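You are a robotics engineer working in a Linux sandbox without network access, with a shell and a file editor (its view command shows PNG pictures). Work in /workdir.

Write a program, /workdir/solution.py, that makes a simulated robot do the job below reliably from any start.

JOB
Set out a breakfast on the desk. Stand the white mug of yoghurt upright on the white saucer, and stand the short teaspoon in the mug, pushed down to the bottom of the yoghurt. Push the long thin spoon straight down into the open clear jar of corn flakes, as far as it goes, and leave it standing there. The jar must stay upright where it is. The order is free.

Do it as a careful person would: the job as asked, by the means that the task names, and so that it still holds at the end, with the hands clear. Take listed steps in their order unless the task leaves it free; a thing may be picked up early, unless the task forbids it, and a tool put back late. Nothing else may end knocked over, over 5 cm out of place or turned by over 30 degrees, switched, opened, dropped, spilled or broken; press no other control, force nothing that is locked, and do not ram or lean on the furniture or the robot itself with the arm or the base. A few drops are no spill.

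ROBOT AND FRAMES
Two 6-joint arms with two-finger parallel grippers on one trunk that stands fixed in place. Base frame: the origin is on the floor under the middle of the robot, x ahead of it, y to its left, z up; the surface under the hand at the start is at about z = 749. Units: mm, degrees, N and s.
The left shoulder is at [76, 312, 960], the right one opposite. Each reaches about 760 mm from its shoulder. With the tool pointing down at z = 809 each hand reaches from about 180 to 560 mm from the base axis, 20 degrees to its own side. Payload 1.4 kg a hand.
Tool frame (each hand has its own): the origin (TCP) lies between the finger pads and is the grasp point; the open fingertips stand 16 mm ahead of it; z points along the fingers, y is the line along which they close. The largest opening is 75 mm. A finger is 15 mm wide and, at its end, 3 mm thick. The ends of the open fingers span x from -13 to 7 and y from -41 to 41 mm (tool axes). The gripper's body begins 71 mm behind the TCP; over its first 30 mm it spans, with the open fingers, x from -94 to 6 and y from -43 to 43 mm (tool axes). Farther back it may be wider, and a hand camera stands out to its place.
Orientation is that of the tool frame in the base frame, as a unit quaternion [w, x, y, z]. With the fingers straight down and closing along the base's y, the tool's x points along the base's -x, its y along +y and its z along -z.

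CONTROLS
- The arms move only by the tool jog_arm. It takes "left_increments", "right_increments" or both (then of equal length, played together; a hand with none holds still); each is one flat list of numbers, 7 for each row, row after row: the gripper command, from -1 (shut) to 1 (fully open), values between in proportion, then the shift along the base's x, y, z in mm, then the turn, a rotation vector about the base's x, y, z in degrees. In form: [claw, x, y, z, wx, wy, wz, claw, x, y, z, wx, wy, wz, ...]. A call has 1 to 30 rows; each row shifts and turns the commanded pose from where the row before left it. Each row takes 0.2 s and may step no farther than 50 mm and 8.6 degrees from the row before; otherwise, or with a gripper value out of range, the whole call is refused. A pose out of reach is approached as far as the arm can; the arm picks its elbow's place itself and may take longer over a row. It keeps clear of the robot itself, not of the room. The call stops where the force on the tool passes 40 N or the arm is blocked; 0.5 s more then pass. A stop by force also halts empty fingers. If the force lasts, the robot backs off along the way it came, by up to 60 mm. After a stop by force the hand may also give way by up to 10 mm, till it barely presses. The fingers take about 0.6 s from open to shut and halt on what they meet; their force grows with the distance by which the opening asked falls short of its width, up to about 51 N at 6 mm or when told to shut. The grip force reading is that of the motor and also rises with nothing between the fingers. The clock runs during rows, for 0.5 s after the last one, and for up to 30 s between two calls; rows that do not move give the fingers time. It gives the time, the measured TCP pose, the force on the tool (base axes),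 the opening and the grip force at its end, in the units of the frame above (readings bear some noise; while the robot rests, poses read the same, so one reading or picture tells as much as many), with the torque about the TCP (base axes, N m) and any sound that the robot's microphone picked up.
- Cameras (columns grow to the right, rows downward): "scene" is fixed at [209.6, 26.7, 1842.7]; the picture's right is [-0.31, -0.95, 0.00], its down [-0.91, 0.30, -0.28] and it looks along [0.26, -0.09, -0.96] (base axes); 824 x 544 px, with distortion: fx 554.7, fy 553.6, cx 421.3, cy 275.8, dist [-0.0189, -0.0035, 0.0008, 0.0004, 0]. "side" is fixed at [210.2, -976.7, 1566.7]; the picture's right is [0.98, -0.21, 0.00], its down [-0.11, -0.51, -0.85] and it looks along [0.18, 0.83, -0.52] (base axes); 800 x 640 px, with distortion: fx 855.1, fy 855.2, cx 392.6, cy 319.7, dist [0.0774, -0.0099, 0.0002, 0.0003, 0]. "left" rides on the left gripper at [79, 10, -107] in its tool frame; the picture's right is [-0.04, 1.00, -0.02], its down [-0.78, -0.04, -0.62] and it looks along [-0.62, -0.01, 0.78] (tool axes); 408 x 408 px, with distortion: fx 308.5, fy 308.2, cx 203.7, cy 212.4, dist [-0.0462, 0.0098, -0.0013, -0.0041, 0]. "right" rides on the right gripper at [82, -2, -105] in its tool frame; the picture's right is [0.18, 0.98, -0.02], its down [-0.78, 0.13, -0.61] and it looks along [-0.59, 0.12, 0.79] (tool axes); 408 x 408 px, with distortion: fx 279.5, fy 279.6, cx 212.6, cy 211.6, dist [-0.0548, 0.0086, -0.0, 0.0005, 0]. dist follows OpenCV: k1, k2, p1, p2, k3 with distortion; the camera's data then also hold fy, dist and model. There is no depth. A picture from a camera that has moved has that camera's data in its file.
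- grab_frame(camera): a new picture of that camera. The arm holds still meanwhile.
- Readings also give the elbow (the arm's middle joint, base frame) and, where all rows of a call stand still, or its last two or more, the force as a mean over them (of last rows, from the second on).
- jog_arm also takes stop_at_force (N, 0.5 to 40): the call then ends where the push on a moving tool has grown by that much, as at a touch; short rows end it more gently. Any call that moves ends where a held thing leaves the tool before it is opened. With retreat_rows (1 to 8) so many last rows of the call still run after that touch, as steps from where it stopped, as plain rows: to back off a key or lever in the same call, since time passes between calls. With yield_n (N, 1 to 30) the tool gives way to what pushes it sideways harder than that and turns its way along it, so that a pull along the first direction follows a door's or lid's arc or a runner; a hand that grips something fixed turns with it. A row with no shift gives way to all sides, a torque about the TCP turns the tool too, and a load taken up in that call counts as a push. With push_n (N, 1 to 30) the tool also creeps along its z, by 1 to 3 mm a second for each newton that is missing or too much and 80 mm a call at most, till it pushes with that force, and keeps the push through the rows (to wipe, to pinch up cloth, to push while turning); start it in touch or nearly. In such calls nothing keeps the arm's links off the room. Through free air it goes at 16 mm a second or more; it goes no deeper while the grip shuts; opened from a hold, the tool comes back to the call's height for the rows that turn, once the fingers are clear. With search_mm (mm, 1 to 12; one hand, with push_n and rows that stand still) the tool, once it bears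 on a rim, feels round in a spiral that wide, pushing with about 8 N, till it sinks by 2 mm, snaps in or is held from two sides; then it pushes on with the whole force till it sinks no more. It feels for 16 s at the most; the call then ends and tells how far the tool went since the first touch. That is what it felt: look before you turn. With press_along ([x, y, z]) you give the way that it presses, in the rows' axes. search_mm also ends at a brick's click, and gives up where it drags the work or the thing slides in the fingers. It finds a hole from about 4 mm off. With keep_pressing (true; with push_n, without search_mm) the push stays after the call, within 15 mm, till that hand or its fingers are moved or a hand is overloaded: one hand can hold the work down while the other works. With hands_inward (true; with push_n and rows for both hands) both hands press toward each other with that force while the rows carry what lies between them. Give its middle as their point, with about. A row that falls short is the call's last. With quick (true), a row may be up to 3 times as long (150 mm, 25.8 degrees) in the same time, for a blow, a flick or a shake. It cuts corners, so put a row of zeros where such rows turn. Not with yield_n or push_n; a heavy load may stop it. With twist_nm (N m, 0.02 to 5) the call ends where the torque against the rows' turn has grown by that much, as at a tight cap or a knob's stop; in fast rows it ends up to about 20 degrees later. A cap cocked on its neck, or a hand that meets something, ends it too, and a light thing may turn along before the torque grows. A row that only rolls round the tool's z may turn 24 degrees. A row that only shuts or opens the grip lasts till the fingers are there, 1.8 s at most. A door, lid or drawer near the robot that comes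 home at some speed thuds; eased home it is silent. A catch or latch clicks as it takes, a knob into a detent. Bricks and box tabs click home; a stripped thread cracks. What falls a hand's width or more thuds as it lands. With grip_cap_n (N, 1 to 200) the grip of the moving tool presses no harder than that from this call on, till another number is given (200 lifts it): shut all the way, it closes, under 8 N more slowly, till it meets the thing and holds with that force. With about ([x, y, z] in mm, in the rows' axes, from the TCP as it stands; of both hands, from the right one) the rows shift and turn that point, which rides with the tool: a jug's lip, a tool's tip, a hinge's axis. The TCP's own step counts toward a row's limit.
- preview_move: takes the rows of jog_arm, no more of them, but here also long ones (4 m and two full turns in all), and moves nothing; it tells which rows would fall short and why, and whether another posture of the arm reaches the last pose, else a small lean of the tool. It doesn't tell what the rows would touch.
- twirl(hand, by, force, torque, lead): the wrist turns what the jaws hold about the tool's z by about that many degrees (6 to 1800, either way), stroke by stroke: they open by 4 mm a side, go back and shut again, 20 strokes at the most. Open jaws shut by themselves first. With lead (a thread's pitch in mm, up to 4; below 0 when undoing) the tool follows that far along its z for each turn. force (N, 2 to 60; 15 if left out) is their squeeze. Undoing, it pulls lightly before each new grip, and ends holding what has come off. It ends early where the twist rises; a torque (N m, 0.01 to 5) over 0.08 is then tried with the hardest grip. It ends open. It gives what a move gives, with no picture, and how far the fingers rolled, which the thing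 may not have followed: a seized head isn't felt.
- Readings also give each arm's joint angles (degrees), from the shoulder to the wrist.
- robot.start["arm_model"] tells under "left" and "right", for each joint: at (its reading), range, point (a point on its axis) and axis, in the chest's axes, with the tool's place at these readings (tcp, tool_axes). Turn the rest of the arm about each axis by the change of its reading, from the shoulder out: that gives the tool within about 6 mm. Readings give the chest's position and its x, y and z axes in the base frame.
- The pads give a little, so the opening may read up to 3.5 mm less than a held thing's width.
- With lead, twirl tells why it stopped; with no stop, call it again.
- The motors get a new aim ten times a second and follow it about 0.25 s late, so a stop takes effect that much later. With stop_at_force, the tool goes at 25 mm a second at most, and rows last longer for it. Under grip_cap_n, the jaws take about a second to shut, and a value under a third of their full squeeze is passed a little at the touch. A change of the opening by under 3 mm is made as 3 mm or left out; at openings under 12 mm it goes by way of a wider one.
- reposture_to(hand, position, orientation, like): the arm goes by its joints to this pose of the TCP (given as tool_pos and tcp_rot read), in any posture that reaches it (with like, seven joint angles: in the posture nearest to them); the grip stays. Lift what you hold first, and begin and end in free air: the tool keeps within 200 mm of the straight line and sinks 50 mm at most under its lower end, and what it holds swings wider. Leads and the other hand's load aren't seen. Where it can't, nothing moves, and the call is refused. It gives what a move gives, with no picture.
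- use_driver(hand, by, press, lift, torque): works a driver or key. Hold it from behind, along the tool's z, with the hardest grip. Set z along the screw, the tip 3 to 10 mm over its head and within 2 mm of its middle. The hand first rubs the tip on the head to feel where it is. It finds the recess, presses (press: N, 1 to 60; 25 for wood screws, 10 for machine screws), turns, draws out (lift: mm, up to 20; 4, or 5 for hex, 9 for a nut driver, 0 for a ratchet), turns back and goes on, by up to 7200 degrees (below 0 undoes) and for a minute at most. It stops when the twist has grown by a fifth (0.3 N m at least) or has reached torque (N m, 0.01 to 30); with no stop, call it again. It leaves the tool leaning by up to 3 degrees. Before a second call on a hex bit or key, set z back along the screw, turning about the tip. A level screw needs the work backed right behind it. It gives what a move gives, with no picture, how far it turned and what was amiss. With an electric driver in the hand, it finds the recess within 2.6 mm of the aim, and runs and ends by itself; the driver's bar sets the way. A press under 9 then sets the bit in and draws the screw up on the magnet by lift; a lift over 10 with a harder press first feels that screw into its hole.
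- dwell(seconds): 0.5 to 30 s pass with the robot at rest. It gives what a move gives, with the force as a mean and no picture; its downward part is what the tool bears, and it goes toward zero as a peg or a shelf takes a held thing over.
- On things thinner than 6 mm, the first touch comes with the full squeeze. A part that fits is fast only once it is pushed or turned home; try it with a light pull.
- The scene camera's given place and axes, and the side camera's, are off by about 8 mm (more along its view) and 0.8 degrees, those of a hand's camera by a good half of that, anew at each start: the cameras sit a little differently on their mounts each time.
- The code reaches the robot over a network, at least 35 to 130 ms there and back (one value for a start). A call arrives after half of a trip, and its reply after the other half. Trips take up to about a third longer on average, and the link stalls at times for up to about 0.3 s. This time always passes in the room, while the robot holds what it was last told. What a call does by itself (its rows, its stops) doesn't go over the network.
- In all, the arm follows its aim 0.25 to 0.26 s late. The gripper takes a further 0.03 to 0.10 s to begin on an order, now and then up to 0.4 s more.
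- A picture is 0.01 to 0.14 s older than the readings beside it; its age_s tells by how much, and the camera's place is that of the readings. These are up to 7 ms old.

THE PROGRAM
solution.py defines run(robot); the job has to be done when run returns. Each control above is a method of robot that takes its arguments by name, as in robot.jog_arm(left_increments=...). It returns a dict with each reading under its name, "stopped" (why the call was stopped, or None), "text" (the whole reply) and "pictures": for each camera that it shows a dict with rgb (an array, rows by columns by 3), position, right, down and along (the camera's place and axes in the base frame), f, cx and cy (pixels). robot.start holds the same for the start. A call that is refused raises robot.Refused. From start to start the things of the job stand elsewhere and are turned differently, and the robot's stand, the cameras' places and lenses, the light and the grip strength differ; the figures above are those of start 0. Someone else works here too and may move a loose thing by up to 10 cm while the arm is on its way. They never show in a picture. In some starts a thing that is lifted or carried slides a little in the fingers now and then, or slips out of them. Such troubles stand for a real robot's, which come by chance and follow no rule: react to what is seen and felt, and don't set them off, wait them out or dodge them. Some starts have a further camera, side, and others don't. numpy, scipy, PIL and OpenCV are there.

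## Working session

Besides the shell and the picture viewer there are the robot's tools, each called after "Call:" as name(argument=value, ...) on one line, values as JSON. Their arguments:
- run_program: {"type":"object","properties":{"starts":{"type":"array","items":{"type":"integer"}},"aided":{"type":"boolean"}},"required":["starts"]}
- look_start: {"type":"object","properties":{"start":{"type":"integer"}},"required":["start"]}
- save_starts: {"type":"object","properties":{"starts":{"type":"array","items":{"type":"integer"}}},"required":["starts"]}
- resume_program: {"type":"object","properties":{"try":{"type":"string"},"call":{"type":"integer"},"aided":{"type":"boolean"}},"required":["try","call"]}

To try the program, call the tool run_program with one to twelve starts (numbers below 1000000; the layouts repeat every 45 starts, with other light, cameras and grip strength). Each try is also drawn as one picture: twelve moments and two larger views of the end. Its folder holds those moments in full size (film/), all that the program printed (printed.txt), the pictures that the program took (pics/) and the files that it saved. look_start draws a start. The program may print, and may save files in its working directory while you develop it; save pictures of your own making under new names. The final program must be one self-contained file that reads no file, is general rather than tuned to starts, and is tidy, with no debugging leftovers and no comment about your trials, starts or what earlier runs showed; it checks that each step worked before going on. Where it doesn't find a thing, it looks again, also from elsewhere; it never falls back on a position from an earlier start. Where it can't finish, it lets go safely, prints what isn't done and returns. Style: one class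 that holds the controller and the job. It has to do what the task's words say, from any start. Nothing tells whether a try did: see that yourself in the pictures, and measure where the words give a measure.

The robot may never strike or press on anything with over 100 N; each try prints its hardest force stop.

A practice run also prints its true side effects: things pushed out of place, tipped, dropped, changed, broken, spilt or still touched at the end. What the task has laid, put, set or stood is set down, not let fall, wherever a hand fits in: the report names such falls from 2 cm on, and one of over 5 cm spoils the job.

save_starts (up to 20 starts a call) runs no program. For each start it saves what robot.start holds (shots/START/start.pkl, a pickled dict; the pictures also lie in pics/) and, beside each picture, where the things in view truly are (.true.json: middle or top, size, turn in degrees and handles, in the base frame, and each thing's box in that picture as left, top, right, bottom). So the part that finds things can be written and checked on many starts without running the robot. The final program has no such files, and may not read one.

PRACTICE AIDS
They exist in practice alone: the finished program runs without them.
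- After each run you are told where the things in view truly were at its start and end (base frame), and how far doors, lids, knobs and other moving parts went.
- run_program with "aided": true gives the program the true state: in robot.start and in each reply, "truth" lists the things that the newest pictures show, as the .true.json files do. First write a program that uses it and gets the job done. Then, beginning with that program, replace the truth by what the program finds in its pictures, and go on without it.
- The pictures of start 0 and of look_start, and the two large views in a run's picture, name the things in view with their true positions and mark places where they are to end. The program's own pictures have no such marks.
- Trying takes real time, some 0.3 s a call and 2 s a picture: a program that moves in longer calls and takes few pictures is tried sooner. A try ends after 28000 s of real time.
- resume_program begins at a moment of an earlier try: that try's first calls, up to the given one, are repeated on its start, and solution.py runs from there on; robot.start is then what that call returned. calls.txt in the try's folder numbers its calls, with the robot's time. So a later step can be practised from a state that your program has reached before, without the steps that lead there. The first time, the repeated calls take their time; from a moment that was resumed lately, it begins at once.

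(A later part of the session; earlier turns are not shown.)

```bash
cd /workdir && ls -la . src dev runs | head -100 && cat src/00_head.py src/10_kin.py
```

```text
.:
total 36
drwxr-xr-x  8 agent agent 4096 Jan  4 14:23 .
drwxr-xr-x 22 root  root  4096 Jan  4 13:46 ..
drwxr-xr-x  2 agent agent 4096 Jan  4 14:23 dev
drwxr-xr-x  2 agent agent 4096 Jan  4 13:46 pics
drwxr-xr-x  7 agent agent 4096 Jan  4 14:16 runs
drwxr-xr-x 52 agent agent 4096 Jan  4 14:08 shots
-rw-r--r--  1 agent agent 3716 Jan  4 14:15 solution.py
drwxr-xr-x  2 agent agent 4096 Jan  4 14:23 src
drwxr-xr-x  3 agent agent 4096 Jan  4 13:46 start0

dev:
total 23092
drwxr-xr-x 2 agent agent     4096 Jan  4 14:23 .
drwxr-xr-x 8 agent agent     4096 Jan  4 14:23 ..
-rw-r--r-- 1 agent agent     2015 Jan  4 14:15 exp1.py
-rw-r--r-- 1 agent agent     1701 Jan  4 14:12 kin.py
-rw-r--r-- 1 agent agent  2948714 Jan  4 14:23 m1.png
-rw-r--r-- 1 agent agent  2537898 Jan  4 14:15 m2.png
-rw-r--r-- 1 agent agent      894 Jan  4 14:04 mont.py
-rw-r--r-- 1 agent agent 18110195 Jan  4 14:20 reg0.pkl
-rw-r--r-- 1 agent agent     3371 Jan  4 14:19 reg0.py
-rw-r--r-- 1 agent agent     1675 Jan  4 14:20 t1.py
-rw-r--r-- 1 agent agent      508 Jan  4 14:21 t2.py
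-rw-r--r-- 1 agent agent     1246 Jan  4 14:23 t3.py
-rw-r--r-- 1 agent agent     2839 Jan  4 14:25 t4.py
-rw-r--r-- 1 agent agent     2661 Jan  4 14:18 truth.py

runs:
total 28
drwxr-xr-x 7 agent agent 4096 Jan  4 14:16 .
drwxr-xr-x 8 agent agent 4096 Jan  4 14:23 ..
drwxr-xr-x 4 agent agent 4096 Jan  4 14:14 004_start0
drwxr-xr-x 4 agent agent 4096 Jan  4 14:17 005_start0
drwxr-xr-x 4 agent agent 4096 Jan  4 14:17 005_start135
drwxr-xr-x 4 agent agent 4096 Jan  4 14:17 005_start45
drwxr-xr-x 4 agent agent 4096 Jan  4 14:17 005_start90

src:
total 36
drwxr-xr-x 2 agent agent 4096 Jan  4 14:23 .
drwxr-xr-x 8 agent agent 4096 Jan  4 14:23 ..
-rw-r--r-- 1 agent agent 3606 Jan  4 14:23 00_head.py
-rw-r--r-- 1 agent agent 3405 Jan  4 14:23 10_kin.py
-rw-r--r-- 1 agent agent 9318 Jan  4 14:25 20_vis.py
-rw-r--r-- 1 agent agent 6500 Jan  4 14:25 25_scene.py
"""Set out a breakfast: mug on the saucer, teaspoon in the mug, long spoon in the jar.

The scene camera maps the desk. Each hand picture is registered to that map by the pattern of
the desk top, which tells where the hand truly is. Grasps and paths are searched against a
model of the arms and of what stands on the desk. Units: mm, degrees, N, s.
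"""
from itertools import product
from types import SimpleNamespace

import cv2
import numpy as np
from scipy.optimize import least_squares
from scipy.spatial.transform import Rotation

# The arms.
SIDE = {"left": 1, "right": -1}
SHOULDER_Z = 959.9
LINKS = ((20, 0, 0), (0, 0, 264), (-60, 0, 245), (0, 0, 74), (0, 0, 0))
JOINT_AXES = (2, 1, 1, 1, 0, 2)
WRIST_TO_TCP = np.array([44.0, 0.0, 166.3])
JOINT_MIN = np.array([-140.0, -60, 22, -85, -85, -115])
JOINT_MAX = np.array([140.0, 115, 165, 86, 85, 115])
FULL_OPEN = 75.0

# The things, at their nominal sizes.
DESK_HALF = np.array([245.0, 448.0])
MUG_RADIUS, MUG_HEIGHT = 39.0, 94.0
JAR_RADIUS, JAR_HEIGHT = 50.0, 150.0
SAUCER_RADIUS, SAUCER_HEIGHT = 72.0, 21.0
SPOON_LENGTH = {"long spoon": 216.0, "teaspoon": 151.0}
ROUND_THINGS = {"saucer": (SAUCER_RADIUS, SAUCER_HEIGHT), "lid": (44.0, 16.0),
                "mug": (MUG_RADIUS, MUG_HEIGHT), "timer": (32.0, 62.0),
                "jar": (JAR_RADIUS, JAR_HEIGHT), "fan": (104.0, 58.0)}
FAN_HUB = 265.0
FAN_YAWS = np.arange(-180.0, 180.0, 6.0)

# Channels of a picture, as weights on the logarithms of red, green and blue.
PALE, WHITE, YELLOW, LIGHT = range(4)
CHANNELS = np.array([[-1, 1, 0], [-0.5, 0, 1], [0, 1, -1], [0, 1, 0]], np.float32)

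UP = np.array([0.0, 0.0, 1.0])


def pose(rotation=(0, 0, 0), shift=(0, 0, 0)):
    """A 4 x 4 pose from a rotation vector and a shift."""
    out = np.eye(4)
    out[:3, :3] = cv2.Rodrigues(np.radians(np.array(rotation, float)))[0]
    out[:3, 3] = shift
    return out


def hinge(axis, angles, shift=(0, 0, 0)):
    """Poses turned about the x, y or z axis (0, 1, 2), one for each angle."""
    angles = np.radians(angles)
    out = np.tile(np.eye(4), np.shape(angles) + (1, 1))
    i, j = (axis + 1) % 3, (axis + 2) % 3
    out[..., i, i] = out[..., j, j] = np.cos(angles)
    out[..., j, i] = np.sin(angles)
    out[..., i, j] = -np.sin(angles)
    out[..., :3, 3] = shift
    return out


def standing(places):
    """The poses of upright things from their places (x, y, z, yaw)."""
    places = np.asarray(places, float)
    return hinge(2, places[..., 3], places[..., :3])


def shifted(frame, shift):
    return pose(shift=shift) @ frame


def inverse(frame):
    return np.linalg.inv(frame)


def carry(frames, points):
    """Points given in one or many frames, expressed in the frames' parent."""
    points = np.atleast_2d(points)
    return points @ np.swapaxes(frames[..., :3, :3], -1, -2) + frames[..., None, :3, 3]


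def turn_between(start, end):
    return np.degrees(Rotation.from_matrix(end[:3, :3] @ start[:3, :3].T).as_rotvec())


def length(vectors):
    return np.linalg.norm(vectors, axis=-1)


def bearing(vectors):
    vectors = np.asarray(vectors)
    return np.degrees(np.arctan2(vectors[..., 1], vectors[..., 0]))


def wrapped(angles):
    return (angles + 180) % 360 - 180


def ring(radius, height, first=-180, last=170, count=36):
    angles = np.radians(np.linspace(first, last, count))
    return np.c_[radius * np.cos(angles), radius * np.sin(angles), np.full(count, height)]


def lattice(*axes):
    return np.stack(np.meshgrid(*axes, indexing="ij"), -1).reshape(-1, len(axes)).astype(float)


def chain(start, end, count):
    return np.linspace(start, end, count)


def arm_base(hand):
    return np.array([60.0, 300.0 * SIDE[hand], SHOULDER_Z])


def link_frames(hand, joints):
    """The frames of an arm's six links; the last is the tool frame."""
    joints = np.asarray(joints, float)
    frames, frame = [], np.eye(4)
    for k, offset in enumerate((arm_base(hand),) + LINKS):
        frame = frame @ hinge(JOINT_AXES[k], joints[..., k], offset)
        frames.append(frame)
    frames[-1] = frame @ pose(shift=WRIST_TO_TCP)
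    return frames


def tool_pose(hand, joints):
    return link_frames(hand, joints)[-1]


def joints_for(hand, tools):
    """The elbow-up joint angles for tool poses; NaN where a pose is too far away."""
    wrist = tools[..., :3, 3] - tools[..., :3, :3] @ WRIST_TO_TCP - arm_base(hand)
    swing = bearing(wrist)
    local = hinge(2, -swing) @ tools
    yaw = -np.degrees(np.arcsin(np.clip(local[..., 1, 2], -1, 1)))
    pitch = np.arctan2(local[..., 0, 2], local[..., 2, 2]) % (2 * np.pi)
    roll = bearing((hinge(0, -yaw) @ hinge(1, -np.degrees(pitch)) @ local)[..., :2, 0])
    out = length(wrist[..., :2]) - LINKS[0][0] - LINKS[3][2] * np.sin(pitch)
    up = wrist[..., 2] - LINKS[3][2] * np.cos(pitch)
    upper, fore = length(LINKS[1]), length(LINKS[2])
    cosine = (out ** 2 + up ** 2 - upper ** 2 - fore ** 2) / (2 * upper * fore)
    bend = np.arccos(np.where(abs(cosine) <= 1, cosine, np.nan))
    shoulder = np.arctan2(out, up) - np.arctan2(fore * np.sin(bend), upper + fore * np.cos(bend))
    elbow = bend - np.arctan2(LINKS[2][0], LINKS[2][2])
    lifts = np.degrees([shoulder, elbow, pitch - shoulder - elbow])
    return np.stack([swing, *lifts, yaw, roll], -1)


def joint_room(joints):
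    """Degrees left to the nearest joint limit; negative where a posture is impossible."""
    room = np.minimum(joints - JOINT_MIN, JOINT_MAX - joints).min(-1)
    return np.nan_to_num(room, nan=-99.0)


def hand_balls(opening):
    """Balls (x, y, z, radius) that fill a hand and its camera, in the tool frame."""
    finger = np.vstack([chain((4, 2, 13, 3), (-8, 2, 13, 3), 3),
                        chain((3, 3, 5, 4), (-14, 3, 5, 4), 3),
                        chain((2, 4, -5, 5), (-22, 4, -5, 5), 4),
                        chain((-1, 7, -18, 8), (-31, 6, -20, 7), 4),
                        chain((-4, 10, -34, 11), (-45, 9, -38, 10), 3),
                        chain((-7, 13, -54, 15), (-72, 11, -58, 14), 4)])
    finger[:, 1] += opening / 2
    body = lattice([-10, -44, -80], [-30, 0, 30], [-80], [19])
    camera = np.vstack([chain((0, 0, -126, 11), (68, 0, -120, 13), 5), [(90, 0, -117, 26)]])
    return np.vstack([finger, finger * [1, -1, 1, 1], body, camera])


def arm_balls(hand, joints, tool_balls):
    """Centres and radii of the balls that fill an arm, for one or many postures."""
    links = ([(0, 0, -15, 48)],
             np.vstack([chain((0, 0, 0, 45), (0, 0, 210, 42), 5), [(0, 0, 264, 55)]]),
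             np.vstack([[(-45, 0, 35, 52)], chain((-60, 0, 85, 42), (-60, 0, 205, 34), 4)]),
             [(0, 0, 0, 42), (-35, 0, 40, 34), (-68, 0, 74, 42)],
             chain((0, 0, -15, 34), (0, 0, 60, 33), 4),
             tool_balls)
    links = [np.array(balls, float) for balls in links]
    frames = link_frames(hand, joints)
    centres = np.concatenate([carry(f, balls[:, :3]) for f, balls in zip(frames, links)], -2)
    return centres, np.concatenate([balls[:, 3] for balls in links])
```

```bash
cd /workdir && cat src/20_vis.py src/25_scene.py
```

```text
def make_view(picture):
    """A picture's channels with its lens and the camera pose that was reported for it."""
    axes = np.c_[picture["right"], picture["down"], picture["along"]]
    camera = pose(np.degrees(Rotation.from_matrix(axes).as_rotvec()), picture["position"])
    smooth = cv2.GaussianBlur(np.asarray(picture["rgb"], np.float32), (0, 0), 0.6)
    return SimpleNamespace(
        channels=np.log(smooth + 10) @ CHANNELS.T, reported=camera, camera=camera,
        focal=np.array([picture["f"], picture.get("fy", picture["f"])]),
        centre=np.array([picture["cx"], picture["cy"]]), dist=picture.get("dist", np.zeros(5)),
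        hidden=np.zeros(smooth.shape[:2], np.uint8))


def project(view, points, camera=None):
    """The pixels of points; what lies far outside the field of view lands off the picture."""
    camera = view.camera if camera is None else camera
    local = (points - camera[:3, 3]) @ camera[:3, :3]
    depth = np.maximum(local[..., 2], 1.0)
    x, y = local[..., 0] / depth, local[..., 1] / depth
    shrink = np.minimum(1, 1.6 / np.maximum(np.hypot(x, y), 1e-6))
    x, y = x * shrink, y * shrink
    k1, k2, p1, p2, k3 = view.dist
    r2 = x * x + y * y
    gain = 1 + r2 * (k1 + r2 * (k2 + r2 * k3))
    bent = (x * gain + 2 * p1 * x * y + p2 * (r2 + 2 * x * x),
            y * gain + 2 * p2 * x * y + p1 * (r2 + 2 * y * y))
    return np.stack(bent, -1) * view.focal + view.centre


def sample(image, pixels):
    """An image's values at a table of pixels; NaN outside of it."""
    return cv2.remap(image, pixels.astype(np.float32), None, cv2.INTER_LINEAR,
                     borderValue=(np.nan,) * 4)


def visible_channels(view):
    return np.where(view.hidden[..., None] > 0, np.float32(np.nan), view.channels)


def cover(view, mask, points, margin=0, camera=None):
    """Paint the outline of a convex body into a mask."""
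    hull = cv2.convexHull(np.int32(np.round(project(view, points, camera))))
    cv2.fillConvexPoly(mask, hull, 1)
    if margin:
        cv2.polylines(mask, [hull], True, 1, 2 * margin + 1)


def cover_balls(view, mask, centres, radii):
    sizes = view.focal[0] * radii / length(centres - view.camera[:3, 3])
    for pixel, size in zip(project(view, centres), sizes):
        cv2.circle(mask, (int(pixel[0]), int(pixel[1])), int(size) + 1, 1, -1)


def pairs(inner, outer, channel, step):
    """Rows of a template: the channel is higher by about step at inner than at outer."""
    return np.c_[inner, outer, np.full(len(inner), channel), np.full(len(inner), step)]


def edge(points, outward, gap, channel, step):
    outward = gap * np.asarray(outward) / length(outward)[..., None]
    return pairs(points - outward, points + outward, channel, step)


def round_edge(radius, height, gap, channel, step, slope=0, arc=(-180, 170, 36)):
    return edge(ring(radius, height, *arc), ring(1, slope, *arc), gap, channel, step)


def side_edges(radius, low, high, gap, step, distance):
    """The two upright edges of a cylinder that is seen from that far along -x."""
    back = min(radius / distance, 0.9)
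    ways = [np.array([-back, side * np.sqrt(1 - back ** 2), 0]) for side in (-1, 1)]
    return np.vstack([edge(radius * way + chain(low * UP, high * UP, 7), way, gap, PALE, step)
                      for way in ways])


def spoon_outline(name):
    """Points and outward normals round a spoon that lies with its bowl toward +x."""
    half = SPOON_LENGTH[name] / 2
    bowl = ring(1, 0, -140, 140, 15)
    points = [bowl * [19, 11.5, 0] + [half - 19, 0, 4.5], chain((-half, -3, 2), (-half, 3, 2), 4)]
    normals = [bowl * [11.5, 19, 0], np.tile([-1, 0, 0], (4, 1))]
    for side in (-1, 1):
        points.append(chain((4 - half, 6 * side, 2), (half - 46, 2.8 * side, 2), 12))
        normals.append(np.tile([0, side, 0], (12, 1)))
    return np.vstack(points), np.vstack(normals)


def template(name, gap, distance=np.inf):
    """How a thing stands out from the desk. Round things are described as seen from -x."""
    far, near = (-90, 90, 19), (115, 245, 9)
    if name in SPOON_LENGTH:
        parts = [edge(*spoon_outline(name), gap, WHITE, 0.25)]
    elif name == "saucer":
        parts = [round_edge(68, 20, gap, WHITE, 0.3), round_edge(68, 20, gap, LIGHT, 0.3)]
    elif name == "lid":
        parts = [round_edge(44, 12, gap + 1, YELLOW, 0.6),
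                 pairs(ring(20, 16), ring(56, 8), LIGHT, 0.5)]
    elif name == "timer":
        parts = [pairs(ring(r, 60), ring(48, 35), PALE, -1.0) for r in (8, 23)]
    elif name == "mug":
        parts = [round_edge(MUG_RADIUS - 0.5, MUG_HEIGHT - 1, gap, WHITE, 0.25, 0.5, far),
                 round_edge(MUG_RADIUS - 2, 3, gap, PALE, 0.25, -0.5, near),
                 side_edges(MUG_RADIUS, 20, 88, gap, 0.2, distance),
                 pairs(ring(26, MUG_HEIGHT, 90, 270, 10), ring(60, 0, 90, 270, 10), WHITE, 0.7),
                 pairs(ring(36, MUG_HEIGHT, 90, 270, 10), ring(60, 0, 90, 270, 10), LIGHT, 0.6)]
    elif name == "handle":
        line = chain((46, 0, 76), (64, 0, 76), 5)
        parts = [pairs(line, line + [0, side * 15, 0], WHITE, 0.4) for side in (-1, 1)]
    elif name == "jar":
        parts = [round_edge(42.5, JAR_HEIGHT, gap, PALE, 0.12, 0.5, (-40, 40, 7)),
                 round_edge(JAR_RADIUS, 122, gap, PALE, 0.12, 0.2, far),
                 round_edge(JAR_RADIUS - 1, 5, gap, PALE, 0.12, -0.5, near),
                 side_edges(JAR_RADIUS, 15, 115, gap, 0.12, distance)]
    elif name == "flakes":
        parts = [pairs(ring(14, 105, count=12), ring(46, 105, count=12), YELLOW, 0.4)]
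    elif name == "fan":
        parts = [round_edge(104, 5, gap, PALE, 0.2), round_edge(104, 5, gap, LIGHT, -0.3)]
    else:
        parts = [edge(lattice([side * DESK_HALF[0]], np.linspace(-430, 430, 30), [0]),
                      (side, 0, 0), gap, PALE, -0.2) for side in (-1, 1)]
        parts += [edge(lattice(np.linspace(-230, 230, 20), [side * DESK_HALF[1]], [0]),
                       (0, side, 0), gap, PALE, -0.2) for side in (-1, 1)]
    return np.vstack(parts)


def votes(view, rows, frames, slack=1):
    """How well each row of a template agrees with the picture, from -1 to 1, at each pose."""
    image, out = visible_channels(view), []
    column, channel = np.arange(len(rows)), rows[:, 6].astype(int)
    for first in range(0, len(frames), 4000):
        some = frames[first:first + 4000]
        inner, outer = (sample(image, project(view, carry(some, rows[:, k:k + 3]))) for k in (0, 3))
        out.append(np.tanh((inner - outer)[:, column, channel] / (slack * rows[:, 7])))
    return np.vstack(out)


def agreement(view, rows, frames, slack=1):
    return np.nan_to_num(votes(view, rows, frames, slack), nan=0.1 / slack).mean(1)


def climb(score, start, spread, rounds=7):
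    """The best parameters near start, by a shrinking random search."""
    random = np.random.default_rng(0)
    best, spread = np.array(start, float), np.array(spread, float)
    for _ in range(rounds):
        tries = np.vstack([best, best + spread * random.normal(size=(120, len(best)))])
        best = tries[score(tries).argmax()]
        spread = spread * 0.6
    return best


def facing(view, name, places):
    """Template poses for places: a round thing turns its -x side to the camera."""
    places = np.array(places, float)
    if name in ("mug", "jar"):
        places[:, 3] = bearing(places[:, :3] - view.camera[:3, 3])
    return standing(places)


def match(view, name, places, gap, slack=1):
    distance = length(np.median(places[:, :2], 0) - view.camera[:2, 3])
    frames = facing(view, name, places)
    score = agreement(view, template(name, gap, max(distance, 100)), frames, slack)
    if name == "jar" and slack == 1:
        score += 0.5 * agreement(view, template("flakes", gap), frames)
    return score


def refine(view, name, place, spread=4.0):
    """Fit a thing near a place: its new place, how well it fits and how much of it is in view."""
    offset = place[:3] - view.camera[:3, 3]
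    fine = max(1.2 * length(offset) / view.focal[0], 1.2)
    turn = {"desk": 0.15, "long spoon": 0.5, "teaspoon": 0.7}.get(name, 0)
    for gap, reach, slack in ((max(fine, spread), spread, 1), (fine, 0.4 * spread, 3)):
        place = climb(lambda tries: match(view, name, tries, gap, slack), place,
                      [reach, reach, 0, reach * turn], 5)
    rows = template(name, 1.5 * fine, max(length(offset[:2]), 100))
    vote = votes(view, rows, facing(view, name, place[None]))[0]
    seen = np.isfinite(vote)
    score = match(view, name, place[None], fine, 3 if name in SPOON_LENGTH else 1)[0]
    return SimpleNamespace(place=place, fit=vote[seen].mean() if seen.any() else 0.0,
                           seen=seen.mean(), score=score)


def search(view, name, places, gap):
    """The best fit of a thing among coarsely spaced places."""
    scores, found = match(view, name, places, gap), []
    for _ in range(5):
        best = places[scores.argmax()]
        found.append(refine(view, name, best, gap))
        if name in SPOON_LENGTH:
            found.append(refine(view, name, found[-1].place + [0, 0, 0, 180], gap))
        near = length(places[:, :2] - best[:2]) < 3 * gap
        scores[near & (abs(wrapped(places[:, 3] - best[3])) < 30)] = -9
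    return max(found, key=lambda one: one.score)


def bulk(name, place):
    """Points round each convex part of a thing."""
    frame = standing(place)
    if name in SPOON_LENGTH:
        half = SPOON_LENGTH[name] / 2
        parts = [lattice([-half, half], [-10, 10], [3])]
    elif name == "fan":
        head = [np.vstack([ring(r, x)[:, [2, 0, 1]] for r, x in rings]) + FAN_HUB * UP
                for rings in (((134, 37), (100, 77), (100, -3)), ((54, -10), (50, -115)))]
        parts = head + [ring(104, 5), np.vstack([ring(25, 0), ring(25, FAN_HUB)]) - [35, 0, 0]]
    else:
        radius, height = ROUND_THINGS[name]
        parts = [np.vstack([ring(radius, 0), ring(radius, height)])]
        if name == "mug":
            parts.append(lattice([39, 72], [-7, 7], [20, 80]))
    return [carry(frame, part) for part in parts]


def find_desk(view, height):
    """The desk's place; its x axis points away from the robot."""
    places = lattice(np.arange(350, 750, 12), np.arange(-560, 560, 12), [height],
                     np.arange(-62, 63, 2))
    places = places[abs(places[:, 3] - bearing(places)) < 24]
    spots = lattice(np.arange(0, 950, 22), np.arange(-900, 900, 22), [height])
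    pale = values_at(view, view.channels[..., PALE], spots)
    wood = spots[pale < np.nanpercentile(pale, [3, 70]) @ [0.6, 0.4]]
    inside = (abs(carry(inverse(standing(places)), wood[::2])[..., :2]) < DESK_HALF).all(2).mean(1)
    return search(view, "desk", places[inside > 0.93 * inside.max()], 9)


def desk_spots(desk, step, border):
    half = DESK_HALF - border
    local = lattice(np.arange(-half[0], half[0], step), np.arange(-half[1], half[1], step), [0])
    return carry(standing(desk), local)


def values_at(view, image, points):
    pixels = project(view, points)
    return np.concatenate([sample(image, pixels[None, k:k + 30000])[0]
                           for k in range(0, len(pixels), 30000)])


def find_round(view, name, desk, others):
    """Search the desk for a round thing, away from the other things."""
    spots = desk_spots(desk, 6, 25)
    for other, place in others.items():
        if other in ROUND_THINGS:
            apart = ROUND_THINGS[other][0] + ROUND_THINGS[name][0] - 15
            spots = spots[length(spots[:, :2] - place[:2]) > apart]
    found = search(view, name, np.c_[spots, np.zeros(len(spots))], 5)
    if name == "mug":
        found.place[3] = handle_bearing(view, found.place)
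    return found


def handle_bearing(view, place):
    yaws = np.arange(-180, 180, 2.0)
    frames = hinge(2, yaws, place[:3])
    score = agreement(view, template("handle", 0), frames)
    return yaws[sum(np.roll(score, k) for k in range(-3, 4)).argmax()]


def find_spoon(view, name, desk):
    """Search the desk for a lying spoon, starting from its thin bright streaks."""
    size = int(32 * view.focal[0] / length(desk[:3] - view.camera[:3, 3])) | 1
    disc = cv2.getStructuringElement(cv2.MORPH_ELLIPSE, (size, size))
    streaks = cv2.morphologyEx(view.channels[..., WHITE], cv2.MORPH_TOPHAT, disc)
    spots = desk_spots(desk, 3, 0)
    strength = np.nan_to_num(values_at(view, streaks * (view.hidden == 0), spots))
    spots = spots[np.argsort(-strength)[:900]]
    yaws = np.arange(-180, 180, 4.0)
    places = np.c_[np.repeat(spots, len(yaws), 0), np.tile(yaws, len(spots))]
    return search(view, name, places, 4)


def fan_marks(view, desk):
    """A function that tells for fan places where the picture shows its cage, motor and foot."""
    image = visible_channels(view)
    wood = np.nanmedian(values_at(view, image, desk_spots(desk, 15, 0)), 0)
    light = view.channels[..., LIGHT]
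    busy = cv2.blur(np.minimum(abs(light - cv2.medianBlur(light, 5)), 0.2), (9, 9))
    grey = (image[..., PALE] - wood[PALE] - 0.2) / 0.1
    wires = np.tanh(np.minimum((busy - 0.04) / 0.02, grey))
    dark = np.tanh(np.minimum((wood[LIGHT] + 0.1 - light) / 0.2, grey))
    cage = np.vstack([ring(r, x, -20, 200, 12)[:, [2, 0, 1]] for r, x in ((125, 37), (100, 62))])
    motor = lattice([-100, -75, -50], [-35, 0, 35], [0, 25])
    parts = ((wires, cage + FAN_HUB * UP), (np.fmax(dark, 0.5 * wires), motor + FAN_HUB * UP),
             (np.fmax(dark, wires), ring(92, 8, count=18)))

    def marks(places):
        return np.hstack([sample(mark, project(view, carry(standing(places), points)))
                          for mark, points in parts])

    return marks


def find_fan(view, desk):
    """The fan's place, and every way that it may be facing for all that the picture shows."""
    marks, spots = fan_marks(view, desk), desk_spots(desk, 10, 60)
    score = np.max([np.nan_to_num(marks(np.c_[spots, np.full(len(spots), yaw)])).mean(1)
                    for yaw in FAN_YAWS[::3]], 0)
    places = np.c_[spots, np.zeros(len(spots))]
    found = search(view, "fan", places[score >= score.max() - 0.15], 6)
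    places = np.c_[np.tile(found.place[:3], (len(FAN_YAWS), 1)), FAN_YAWS]
    likely, possible = (np.nan_to_num(marks(places), nan=unseen).mean(1) for unseen in (0, 0.5))
    found.place[3] = FAN_YAWS[likely.argmax()]
    found.yaws = FAN_YAWS[(likely > likely.max() - 0.1) & (possible > possible[likely.argmax()] - 0.1)]
    found.fit = likely.max() + found.score
    return found


def finger_template(opening, gap):
    """The outline of the dark fingers as the hand camera sees it, in the tool frame."""
    rows = []
    for side in (-1, 1):
        mirror, out = np.array([1, side, 1]), [0, side * opening / 2, 0]
        for points, normal in ((chain((-14, 0, 8), (-40, 0, -22), 6), (0, -1, 0)),
                               (chain((6, 1, 16), (6, 2, 16), 5), (1, 0, 0.6)),
                               (chain((6, 3.4, 14), (6, 6, 0), 5), (0, 1, 0)),
                               (chain((6, 9, -10), (6, 22, -44), 8), (0, 1, 0))):
            rows.append(edge(points * mirror + out, normal * mirror, gap, LIGHT, -0.4))
    return np.vstack(rows)


def find_fingers(view, mount, opening):
    """The shift of the fingers against where the camera's reported mount puts them."""
    view = SimpleNamespace(**{**vars(view), "camera": mount, "hidden": 0 * view.hidden})
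    shift, spread = np.zeros(3), 4.0
    for gap in (2.0, 1.0, 0.5):
        rows = finger_template(opening, gap)

        def score(tries):
            return agreement(view, rows, hinge(2, 0 * tries[:, 0], tries)) - 2e-4 * length(tries) ** 2

        shift, spread = climb(score, shift, [spread] * 3), spread / 2
    return shift, agreement(view, finger_template(opening, 1.0), pose(shift=shift)[None])[0]
```

```bash
cd /workdir && cat dev/t4.py dev/truth.py dev/reg0.py dev/exp1.py dev/mont.py
```

```text
import sys,time
import truth as TR
from mont import mont
for f in ('00_head','10_kin','20_vis','25_scene'): exec(open(f'../src/{f}.py').read())
cv2.setNumThreads(1)
NM={'saucer':'saucer','lid':'corn flakes jar cap','mug':'diner mug','timer':'kitchen timer','jar':'corn flakes jar','fan':'desk fan','long spoon':'soda spoon','teaspoon':'teaspoon'}
def tplace(n,d):
    t=d.get(NM[n])
    if t is None: return None
    p=np.array([*t['centre'][:2],t['foot_top_z'][0],t['yaw']])
    if n=='mug': p[:3]=carry(standing(p),[-16.5,0,0])[0]
    if n=='fan': p[:2]=t['handles'][0][:2];p[3]-=90
    return p
def one(i):
    s=TR.load(i);p=s['pictures']['scene'];v=make_view(p);d=TR.allthings(i);z=d['saucer']['foot_top_z'][0]+.3
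    for h in SIDE:
        c,r=arm_balls(h,joints_for(h,TR.read_pose(s,h)),hand_balls(75));cover_balls(v,v.hidden,c,r+12)
    t0=time.time();D=find_desk(v,z);F={};P={}
    F['fan']=find_fan(v,D.place);P['fan']=F['fan'].place;pl=F['fan'].yaws
    for n in list(ROUND_THINGS)[:-1]:
        F[n]=find_round(v,n,D.place,P)
        if n=='timer' and F[n].fit<.42: continue
        P[n]=F[n].place
    for n in P:
        if n!='fan':
            for b in bulk(n,P[n]): cover(v,v.hidden,b)
    for n in SPOON_LENGTH:
        F[n]=find_spoon(v,n,D.place);P[n]=F[n].place;cover(v,v.hidden,bulk(n,P[n])[0])
    T={n:tplace(n,d) for n in P};ks=[n for n in ('saucer','lid','teaspoon','long spoon','mug') if T[n] is not None]
    f=lambda x,p:(1+x[0])*(p[0]+1j*p[1])*np.exp(1j*x[1])+x[2]+1j*x[3]
    def res(x,n): e=f(x,P[n])-T[n][0]-1j*T[n][1];return [e.real,e.imag]
    x=least_squares(lambda x:np.concatenate([res(x,n) for n in ks]),np.zeros(4),loss='soft_l1',x_scale=[.01,.01,5,5]).x
    line=f'{i:3d} {time.time()-t0:.0f}s desk {D.fit:.2f} {np.hypot(*(np.array([f(x,D.place).real,f(x,D.place).imag])-carry(TR.deskframe(d),[97,0,0])[0,:2])):.0f}'
    R={}
    for n in P:
        if T[n] is None: continue
        e=np.hypot(*res(x,n));a=wrapped(P[n][3]-T[n][3]) if n in('mug','fan','teaspoon','long spoon') else 0;R[n]=(e,abs(a),F[n].fit)
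        if e>(4 if n not in('timer','fan','lid') else 10) or abs(a)>(1.5 if 'spoon' in n else 12) or F[n].fit<.45: line+=f' |{n} e{e:.1f} a{a:.0f} fit{F[n].fit:.2f} seen{F[n].seen:.2f}'
    if len(pl)>7: line+=f' fanset{len(pl)}'
    for h in SIDE:
        w=make_view(s['pictures'][h]);sh,ft=find_fingers(w,inverse(TR.read_pose(s,h))@w.reported,s[h+'_width']);R[h]=(*sh,ft)
    return line,R
if __name__=='__main__':
    from multiprocessing import Pool
    np.set_printoptions(precision=2,suppress=True)
    out=Pool(2).map(one,TR.STARTS)
    for l,R in out:
        if '|' in l or 'fanset' in l or float(l.split()[4])>12: print(l)
    for n in list(NM)+list(SIDE):
        a=np.array([R[n] for l,R in out if n in R]);print(n,np.median(a,0),np.percentile(a,10,0),np.percentile(a,90,0))
import numpy as np, cv2, pickle, json
from scipy.optimize import least_squares
from kin import *
A=np.linspace(0,2*np.pi,72,endpoint=False)
def ring(r,z,cx=0): return np.c_[cx+r*np.cos(A),r*np.sin(A),np.full(len(A),z)]
def spoon(L): return np.r_[np.c_[L/2-19+19*np.cos(A),11.5*np.sin(A),np.full(len(A),2.5)],[[-L/2,5,0],[-L/2,-5,0],[-L/2,5,3],[-L/2,-5,3]]]
MODEL={'saucer':np.r_[ring(72,20),ring(35,0)],'corn flakes jar cap':np.r_[ring(44,0),ring(44,16)],'corn flakes jar':np.r_[ring(47,0),ring(50,4),ring(50,122),ring(42,150)],
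 'diner mug':np.r_[ring(39,0,-16.5),ring(39,94,-16.5),[[55,0,49],[48,0,70],[48,0,28]]],'teaspoon':spoon(151),'soda spoon':spoon(216),'kitchen timer':np.r_[ring(31,0),ring(31,34)]}
def campose(p): 
    R=np.c_[p['right'],p['down'],p['along']];u,_,v=np.linalg.svd(R);return pose(u@v,p['position'])
def proj(p,C,X):
    Y=(X-C[:3,3])@C[:3,:3];x=Y[:,0]/Y[:,2];y=Y[:,1]/Y[:,2];k1,k2,p1,p2,k3=p['dist'];r=x*x+y*y;d=1+k1*r+k2*r*r
    return np.c_[p['f']*(x*d+2*p1*x*y+p2*(r+2*x*x))+p['cx'],p['fy']*(y*d+p1*(r+2*y*y)+2*p2*x*y)+p['cy']]
def pts(t): return MODEL[t['name']]@rv([0,0,t['yaw']]).T+[t['centre'][0],t['centre'][1],t['foot_top_z'][0]]
def boxres(p,C,things):
    out=[];H,W=p['rgb'].shape[:2]
    for t in things:
        if t['name'] in MODEL and 'box' in t and t.get('tilt',0)==0:
            b=np.array(t['box'],float)
            if b[0]<-30 or b[1]<-30 or b[2]>W+30 or b[3]>H+30: continue
            u=proj(p,C,pts(t));out.append(np.r_[u.min(0),u.max(0)]-b)
    return np.array(out).reshape(-1,4)
def truecam(p,things):
    C0=campose(p)
    f=lambda x:pose(rv(x[:3])@C0[:3,:3],C0[:3,3]+x[3:])
    s=least_squares(lambda x:np.r_[boxres(p,f(x),things).ravel(),x[:3]/10,x[3:]/30],np.zeros(6),loss='soft_l1')
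    return f(s.x),boxres(p,f(s.x),things)
STARTS=[i for i in list(range(46))+[65,83] if i not in (23,25)]
def load(i): return pickle.load(open(f'/workdir/shots/{i}/start.pkl','rb'))
def things(i,c='scene'): return json.load(open(f'/workdir/shots/{i}/pics/000_{c}.true.json'))['things']
def allthings(i):
    d={}
    for c in ['left','right','side','scene']:
        d.update({t['name']:t for t in things(i,c)})
    return d
def deskframe(d):
    t=d['desk drawer'];c=np.array(t['centre']);h=np.array(t['handles'][0]);a=np.degrees(np.arctan2(c[1]-h[1],c[0]-h[0]))
    return pose(rv([0,0,a]),[c[0],c[1],d['saucer']['foot_top_z'][0]])
def ortho(p,C,F,x0,x1,y0,y1,s):
    xs=np.arange(x1,x0,-s);ys=np.arange(y1,y0,-s);Y,X=np.meshgrid(ys,xs)
    P=np.c_[X.ravel(),Y.ravel(),np.zeros(X.size)]@F[:3,:3].T+F[:3,3]
    u=proj(p,C,P).astype(np.float32).reshape(*X.shape,2)
    return cv2.remap(p['rgb'],u,None,cv2.INTER_CUBIC)
from truth import *
from mont import mont
S=2.0
def grid(z):
    xs=np.arange(200,860,S);ys=np.arange(-480,500,S);Y,X=np.meshgrid(ys,xs);return np.dstack([X,Y,np.full(X.shape,z)])
def tex(p,C,G):
    im=cv2.GaussianBlur(p['rgb'].astype(np.float32),(0,0),0.7);L=np.log(im+8)
    red=L[...,0]-L[...,1];m=((red>0.2)&(red<0.95)&(L[...,1]-L[...,2]<0.9)).astype(np.uint8);m=cv2.erode(m,np.ones((5,5)))
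    P=G.reshape(-1,3);Y=(P-C[:3,3])@C[:3,:3];u=proj(p,C,P);u[(Y[:,2]<0.6*np.linalg.norm(Y,axis=1))|(np.linalg.norm(Y,axis=1)>2.5*(C[2,3]-P[:,2]))]=-9
    u=u.astype(np.float32).reshape(*G.shape[:2],2)
    g=cv2.remap(L[...,1],u,None,cv2.INTER_LINEAR);m=cv2.remap(m,u,None,cv2.INTER_NEAREST).astype(np.float32)
    bl=lambda s:cv2.GaussianBlur(g*m,(0,0),s)/(cv2.GaussianBlur(m,(0,0),s)+1e-4)
    return np.clip((bl(0.9)-bl(4))*m,-.15,.15),m
def matches(a,ma,b,mb,R,step=12,h=14):
    out=[]
    for i in range(h+R,a.shape[0]-h-R,step):
        for j in range(h+R,a.shape[1]-h-R,step):
            if ma[i-h:i+h+1,j-h:j+h+1].mean()<0.7 or mb[i-h:i+h+1,j-h:j+h+1].mean()<0.6: continue
            c=cv2.matchTemplate(b[i-h-R:i+h+R+1,j-h-R:j+h+R+1],a[i-h:i+h+1,j-h:j+h+1],cv2.TM_CCOEFF_NORMED)
            y,x=np.unravel_index(c.argmax(),c.shape)
            if c[y,x]<0.6 or min(x,y)==0 or max(x,y)==2*R: continue
            sub=lambda l,m,r:0.5*(l-r)/(l-2*m+r)
            out.append([i,j,y-R+sub(*c[y-1:y+2,x]),x-R+sub(*c[y,x-1:x+2]),c[y,x]])
    return np.array(out).reshape(-1,5)
def register(p,C0,G,b,mb):
    C=C0.copy();a,ma=tex(p,C,G)
    if ma.sum()<3000: return None
    best=(-1,)
    for yaw in (-6,-4,-2,0,2,4,6):
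      for pitch in (-4,0,4):
       for roll in (-4,0,4):
        C=pose(rv([roll,pitch,yaw])@C0[:3,:3],C0[:3,3]);a,ma=tex(p,C,G)
        c=cv2.matchTemplate(np.pad(b,20),a,cv2.TM_CCORR)/np.sqrt((a*a).sum()+1e-6);y,x=np.unravel_index(c.argmax(),c.shape)
        if c[y,x]>best[0]: C[:2,3]+=[(y-20)*S,(x-20)*S];best=(c[y,x],C)
    C=best[1]
    for R in (8,4,3,2):
        a,ma=tex(p,C,G);M=matches(a,ma,b,mb,R)
        if len(M)<10: return None
        P=G[M[:,0].astype(int),M[:,1].astype(int)];u=proj(p,C,P);Q=P+np.c_[M[:,2:4]*S,np.zeros(len(M))]
        f=lambda x:pose(rv(x[:3])@C[:3,:3],C[:3,3]+x[3:])
        s=least_squares(lambda x:(proj(p,f(x),Q)-u).ravel(),np.zeros(6),loss='cauchy');C=f(s.x)
    return C,len(M),np.median(np.abs(s.fun)),u,Q
if __name__=='__main__':
  np.set_printoptions(precision=1,suppress=True,linewidth=200,sign=' ',floatmode='fixed')
  OUT={}
  for st in (0,45):
    L=pickle.load(open(f'../runs/005_start{st}/log.pkl','rb'));p=L[0][1]['pictures']['scene']
    th=[t for t in things(st) if t['name']!='kitchen timer'];C,r=truecam(p,th);print(np.abs(r).mean())
    G=grid(749.3);b,mb=tex(p,C,G);OUT[st]=[]
    for k,r,cmd in L[:-4]:
        if k in('jog','start'): last=r
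        if k in('right','start'):
            p=r['pictures']['right'];C0=campose(p);o=register(p,C0,G,b,mb);T=read_pose(last,'right')
            if o:
                C=o[0];Tt=C@np.linalg.inv(C0)@T;E=np.linalg.inv(T)@Tt;OUT[st].append((ik('right',T),T,C0,C,o[3],o[4],p))
                print(np.round(ik('right',T)).astype(int),o[1],round(o[2],2),'rot base',np.degrees(Rot.from_matrix(Tt[:3,:3]@T[:3,:3].T).as_rotvec()),'tool',np.degrees(Rot.from_matrix(E[:3,:3]).as_rotvec()),'tcp',Tt[:3,3]-T[:3,3])
  pickle.dump(OUT,open('reg0.pkl','wb'))
LOG=[]
def strip(r):
    return r
def run(robot):
    np.set_printoptions(precision=1,suppress=True)
    h='right';cmd=read_pose(robot.start,h);LOG.append(('start',robot.start,cmd))
    def go(T,g=1):
        nonlocal cmd
        q0=ik(h,cmd);q1=ik(h,T)
        if not ok(q1): print('no ik',q1);return False
        n=int(max(np.abs(q1-q0).max()/4.5,Rot.from_matrix(T[:3,:3]@cmd[:3,:3].T).magnitude()*57.3/6,np.linalg.norm(T[:3,3]-cmd[:3,3])/30))+1
        rows=[]
        for k in range(1,n+1):
            P=fk(h,q0+(q1-q0)*k/n)
            rows.append([g,*(P[:3,3]-cmd[:3,3]),*np.degrees(Rot.from_matrix(P[:3,:3]@cmd[:3,:3].T).as_rotvec())]);cmd=P
        rows+=[[g,0,0,0,0,0,0]]*2
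        for k in range(0,len(rows),30):
            r=robot.jog_arm(right_increments=[float(v) for x in rows[k:k+30] for v in x])
        M=read_pose(r,h)
        print('t',r['time'],'cmd',cmd[:3,3],'err',M[:3,3]-cmd[:3,3],'dq',read_q(r,h)-q1,'q',q1,'F',r[h+'_contact_force'],r['stopped'],list(r['pictures']))
        LOG.append(('jog',r,cmd));return True
    def pic(c):
        r=robot.grab_frame(camera=c);LOG.append((c,r,cmd));return r
    def P(x,y,z,yaw=0,pitch=0,roll=0): return pose(rv([0,0,yaw])@rv([0,-pitch,0])@rv([roll,0,0])@DOWN,[x,y,z])
    go(P(397,-300,960));print(LOG[-1][1]['text']);print(pic(h)['text'])
    for i,a in enumerate([(420,-200,960,20,0),(420,-120,960,30,0),(380,-100,930,30,0),(330,-100,900,30,0),(330,-100,900,80,0),(330,-100,900,130,0),(360,-100,900,-30,0),(360,-100,900,-70,0),
      (330,-50,930,90,-25),(400,-100,950,90,25),(450,-150,950,20,20),(550,-180,950,10,35),(620,-200,920,10,50),(420,-100,980,50,30),(420,-20,1000,45,50),(420,0,1050,45,60),(400,-150,950,30,60),(350,-200,900,30,60),(350,-200,900,30,30),(420,-120,960,30,0)]):
        if go(P(*a)):
            pic(h)
            if i in(4,12,16): pic('scene');pic('side')
    for g in (0,-0.7,-1):
        go(cmd,g);r=LOG[-1][1];print(r[h+'_width'],r[h+'_gripper_force']);print(pic(h).keys())
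    pickle.dump(LOG,open('log.pkl','wb'))
import cv2,sys,numpy as np
def mont(ims,cols,w=None,labels=None):
    out=[]
    for i,im in enumerate(ims):
        if isinstance(im,str): im=cv2.imread(im)
        if im is None: im=np.zeros((100,100,3),np.uint8)
        if w: im=cv2.resize(im,(w,int(im.shape[0]*w/im.shape[1])),interpolation=cv2.INTER_AREA if w<im.shape[1] else cv2.INTER_CUBIC)
        im=im.copy()
        if labels: cv2.putText(im,str(labels[i]),(4,16),0,0.55,(0,255,255),2)
        out.append(im)
    H=max(o.shape[0] for o in out);W=max(o.shape[1] for o in out)
    R=(len(out)+cols-1)//cols
    M=np.zeros((R*H,cols*W,3),np.uint8)
    for i,o in enumerate(out): M[i//cols*H:i//cols*H+o.shape[0],i%cols*W:i%cols*W+o.shape[1]]=o
    return M
if __name__=='__main__':
    import os
    fs=sys.argv[4:]
    cv2.imwrite(sys.argv[1],mont(fs,int(sys.argv[2]),int(sys.argv[3]) or None,[os.path.basename(f)[:-4] for f in fs]))
```

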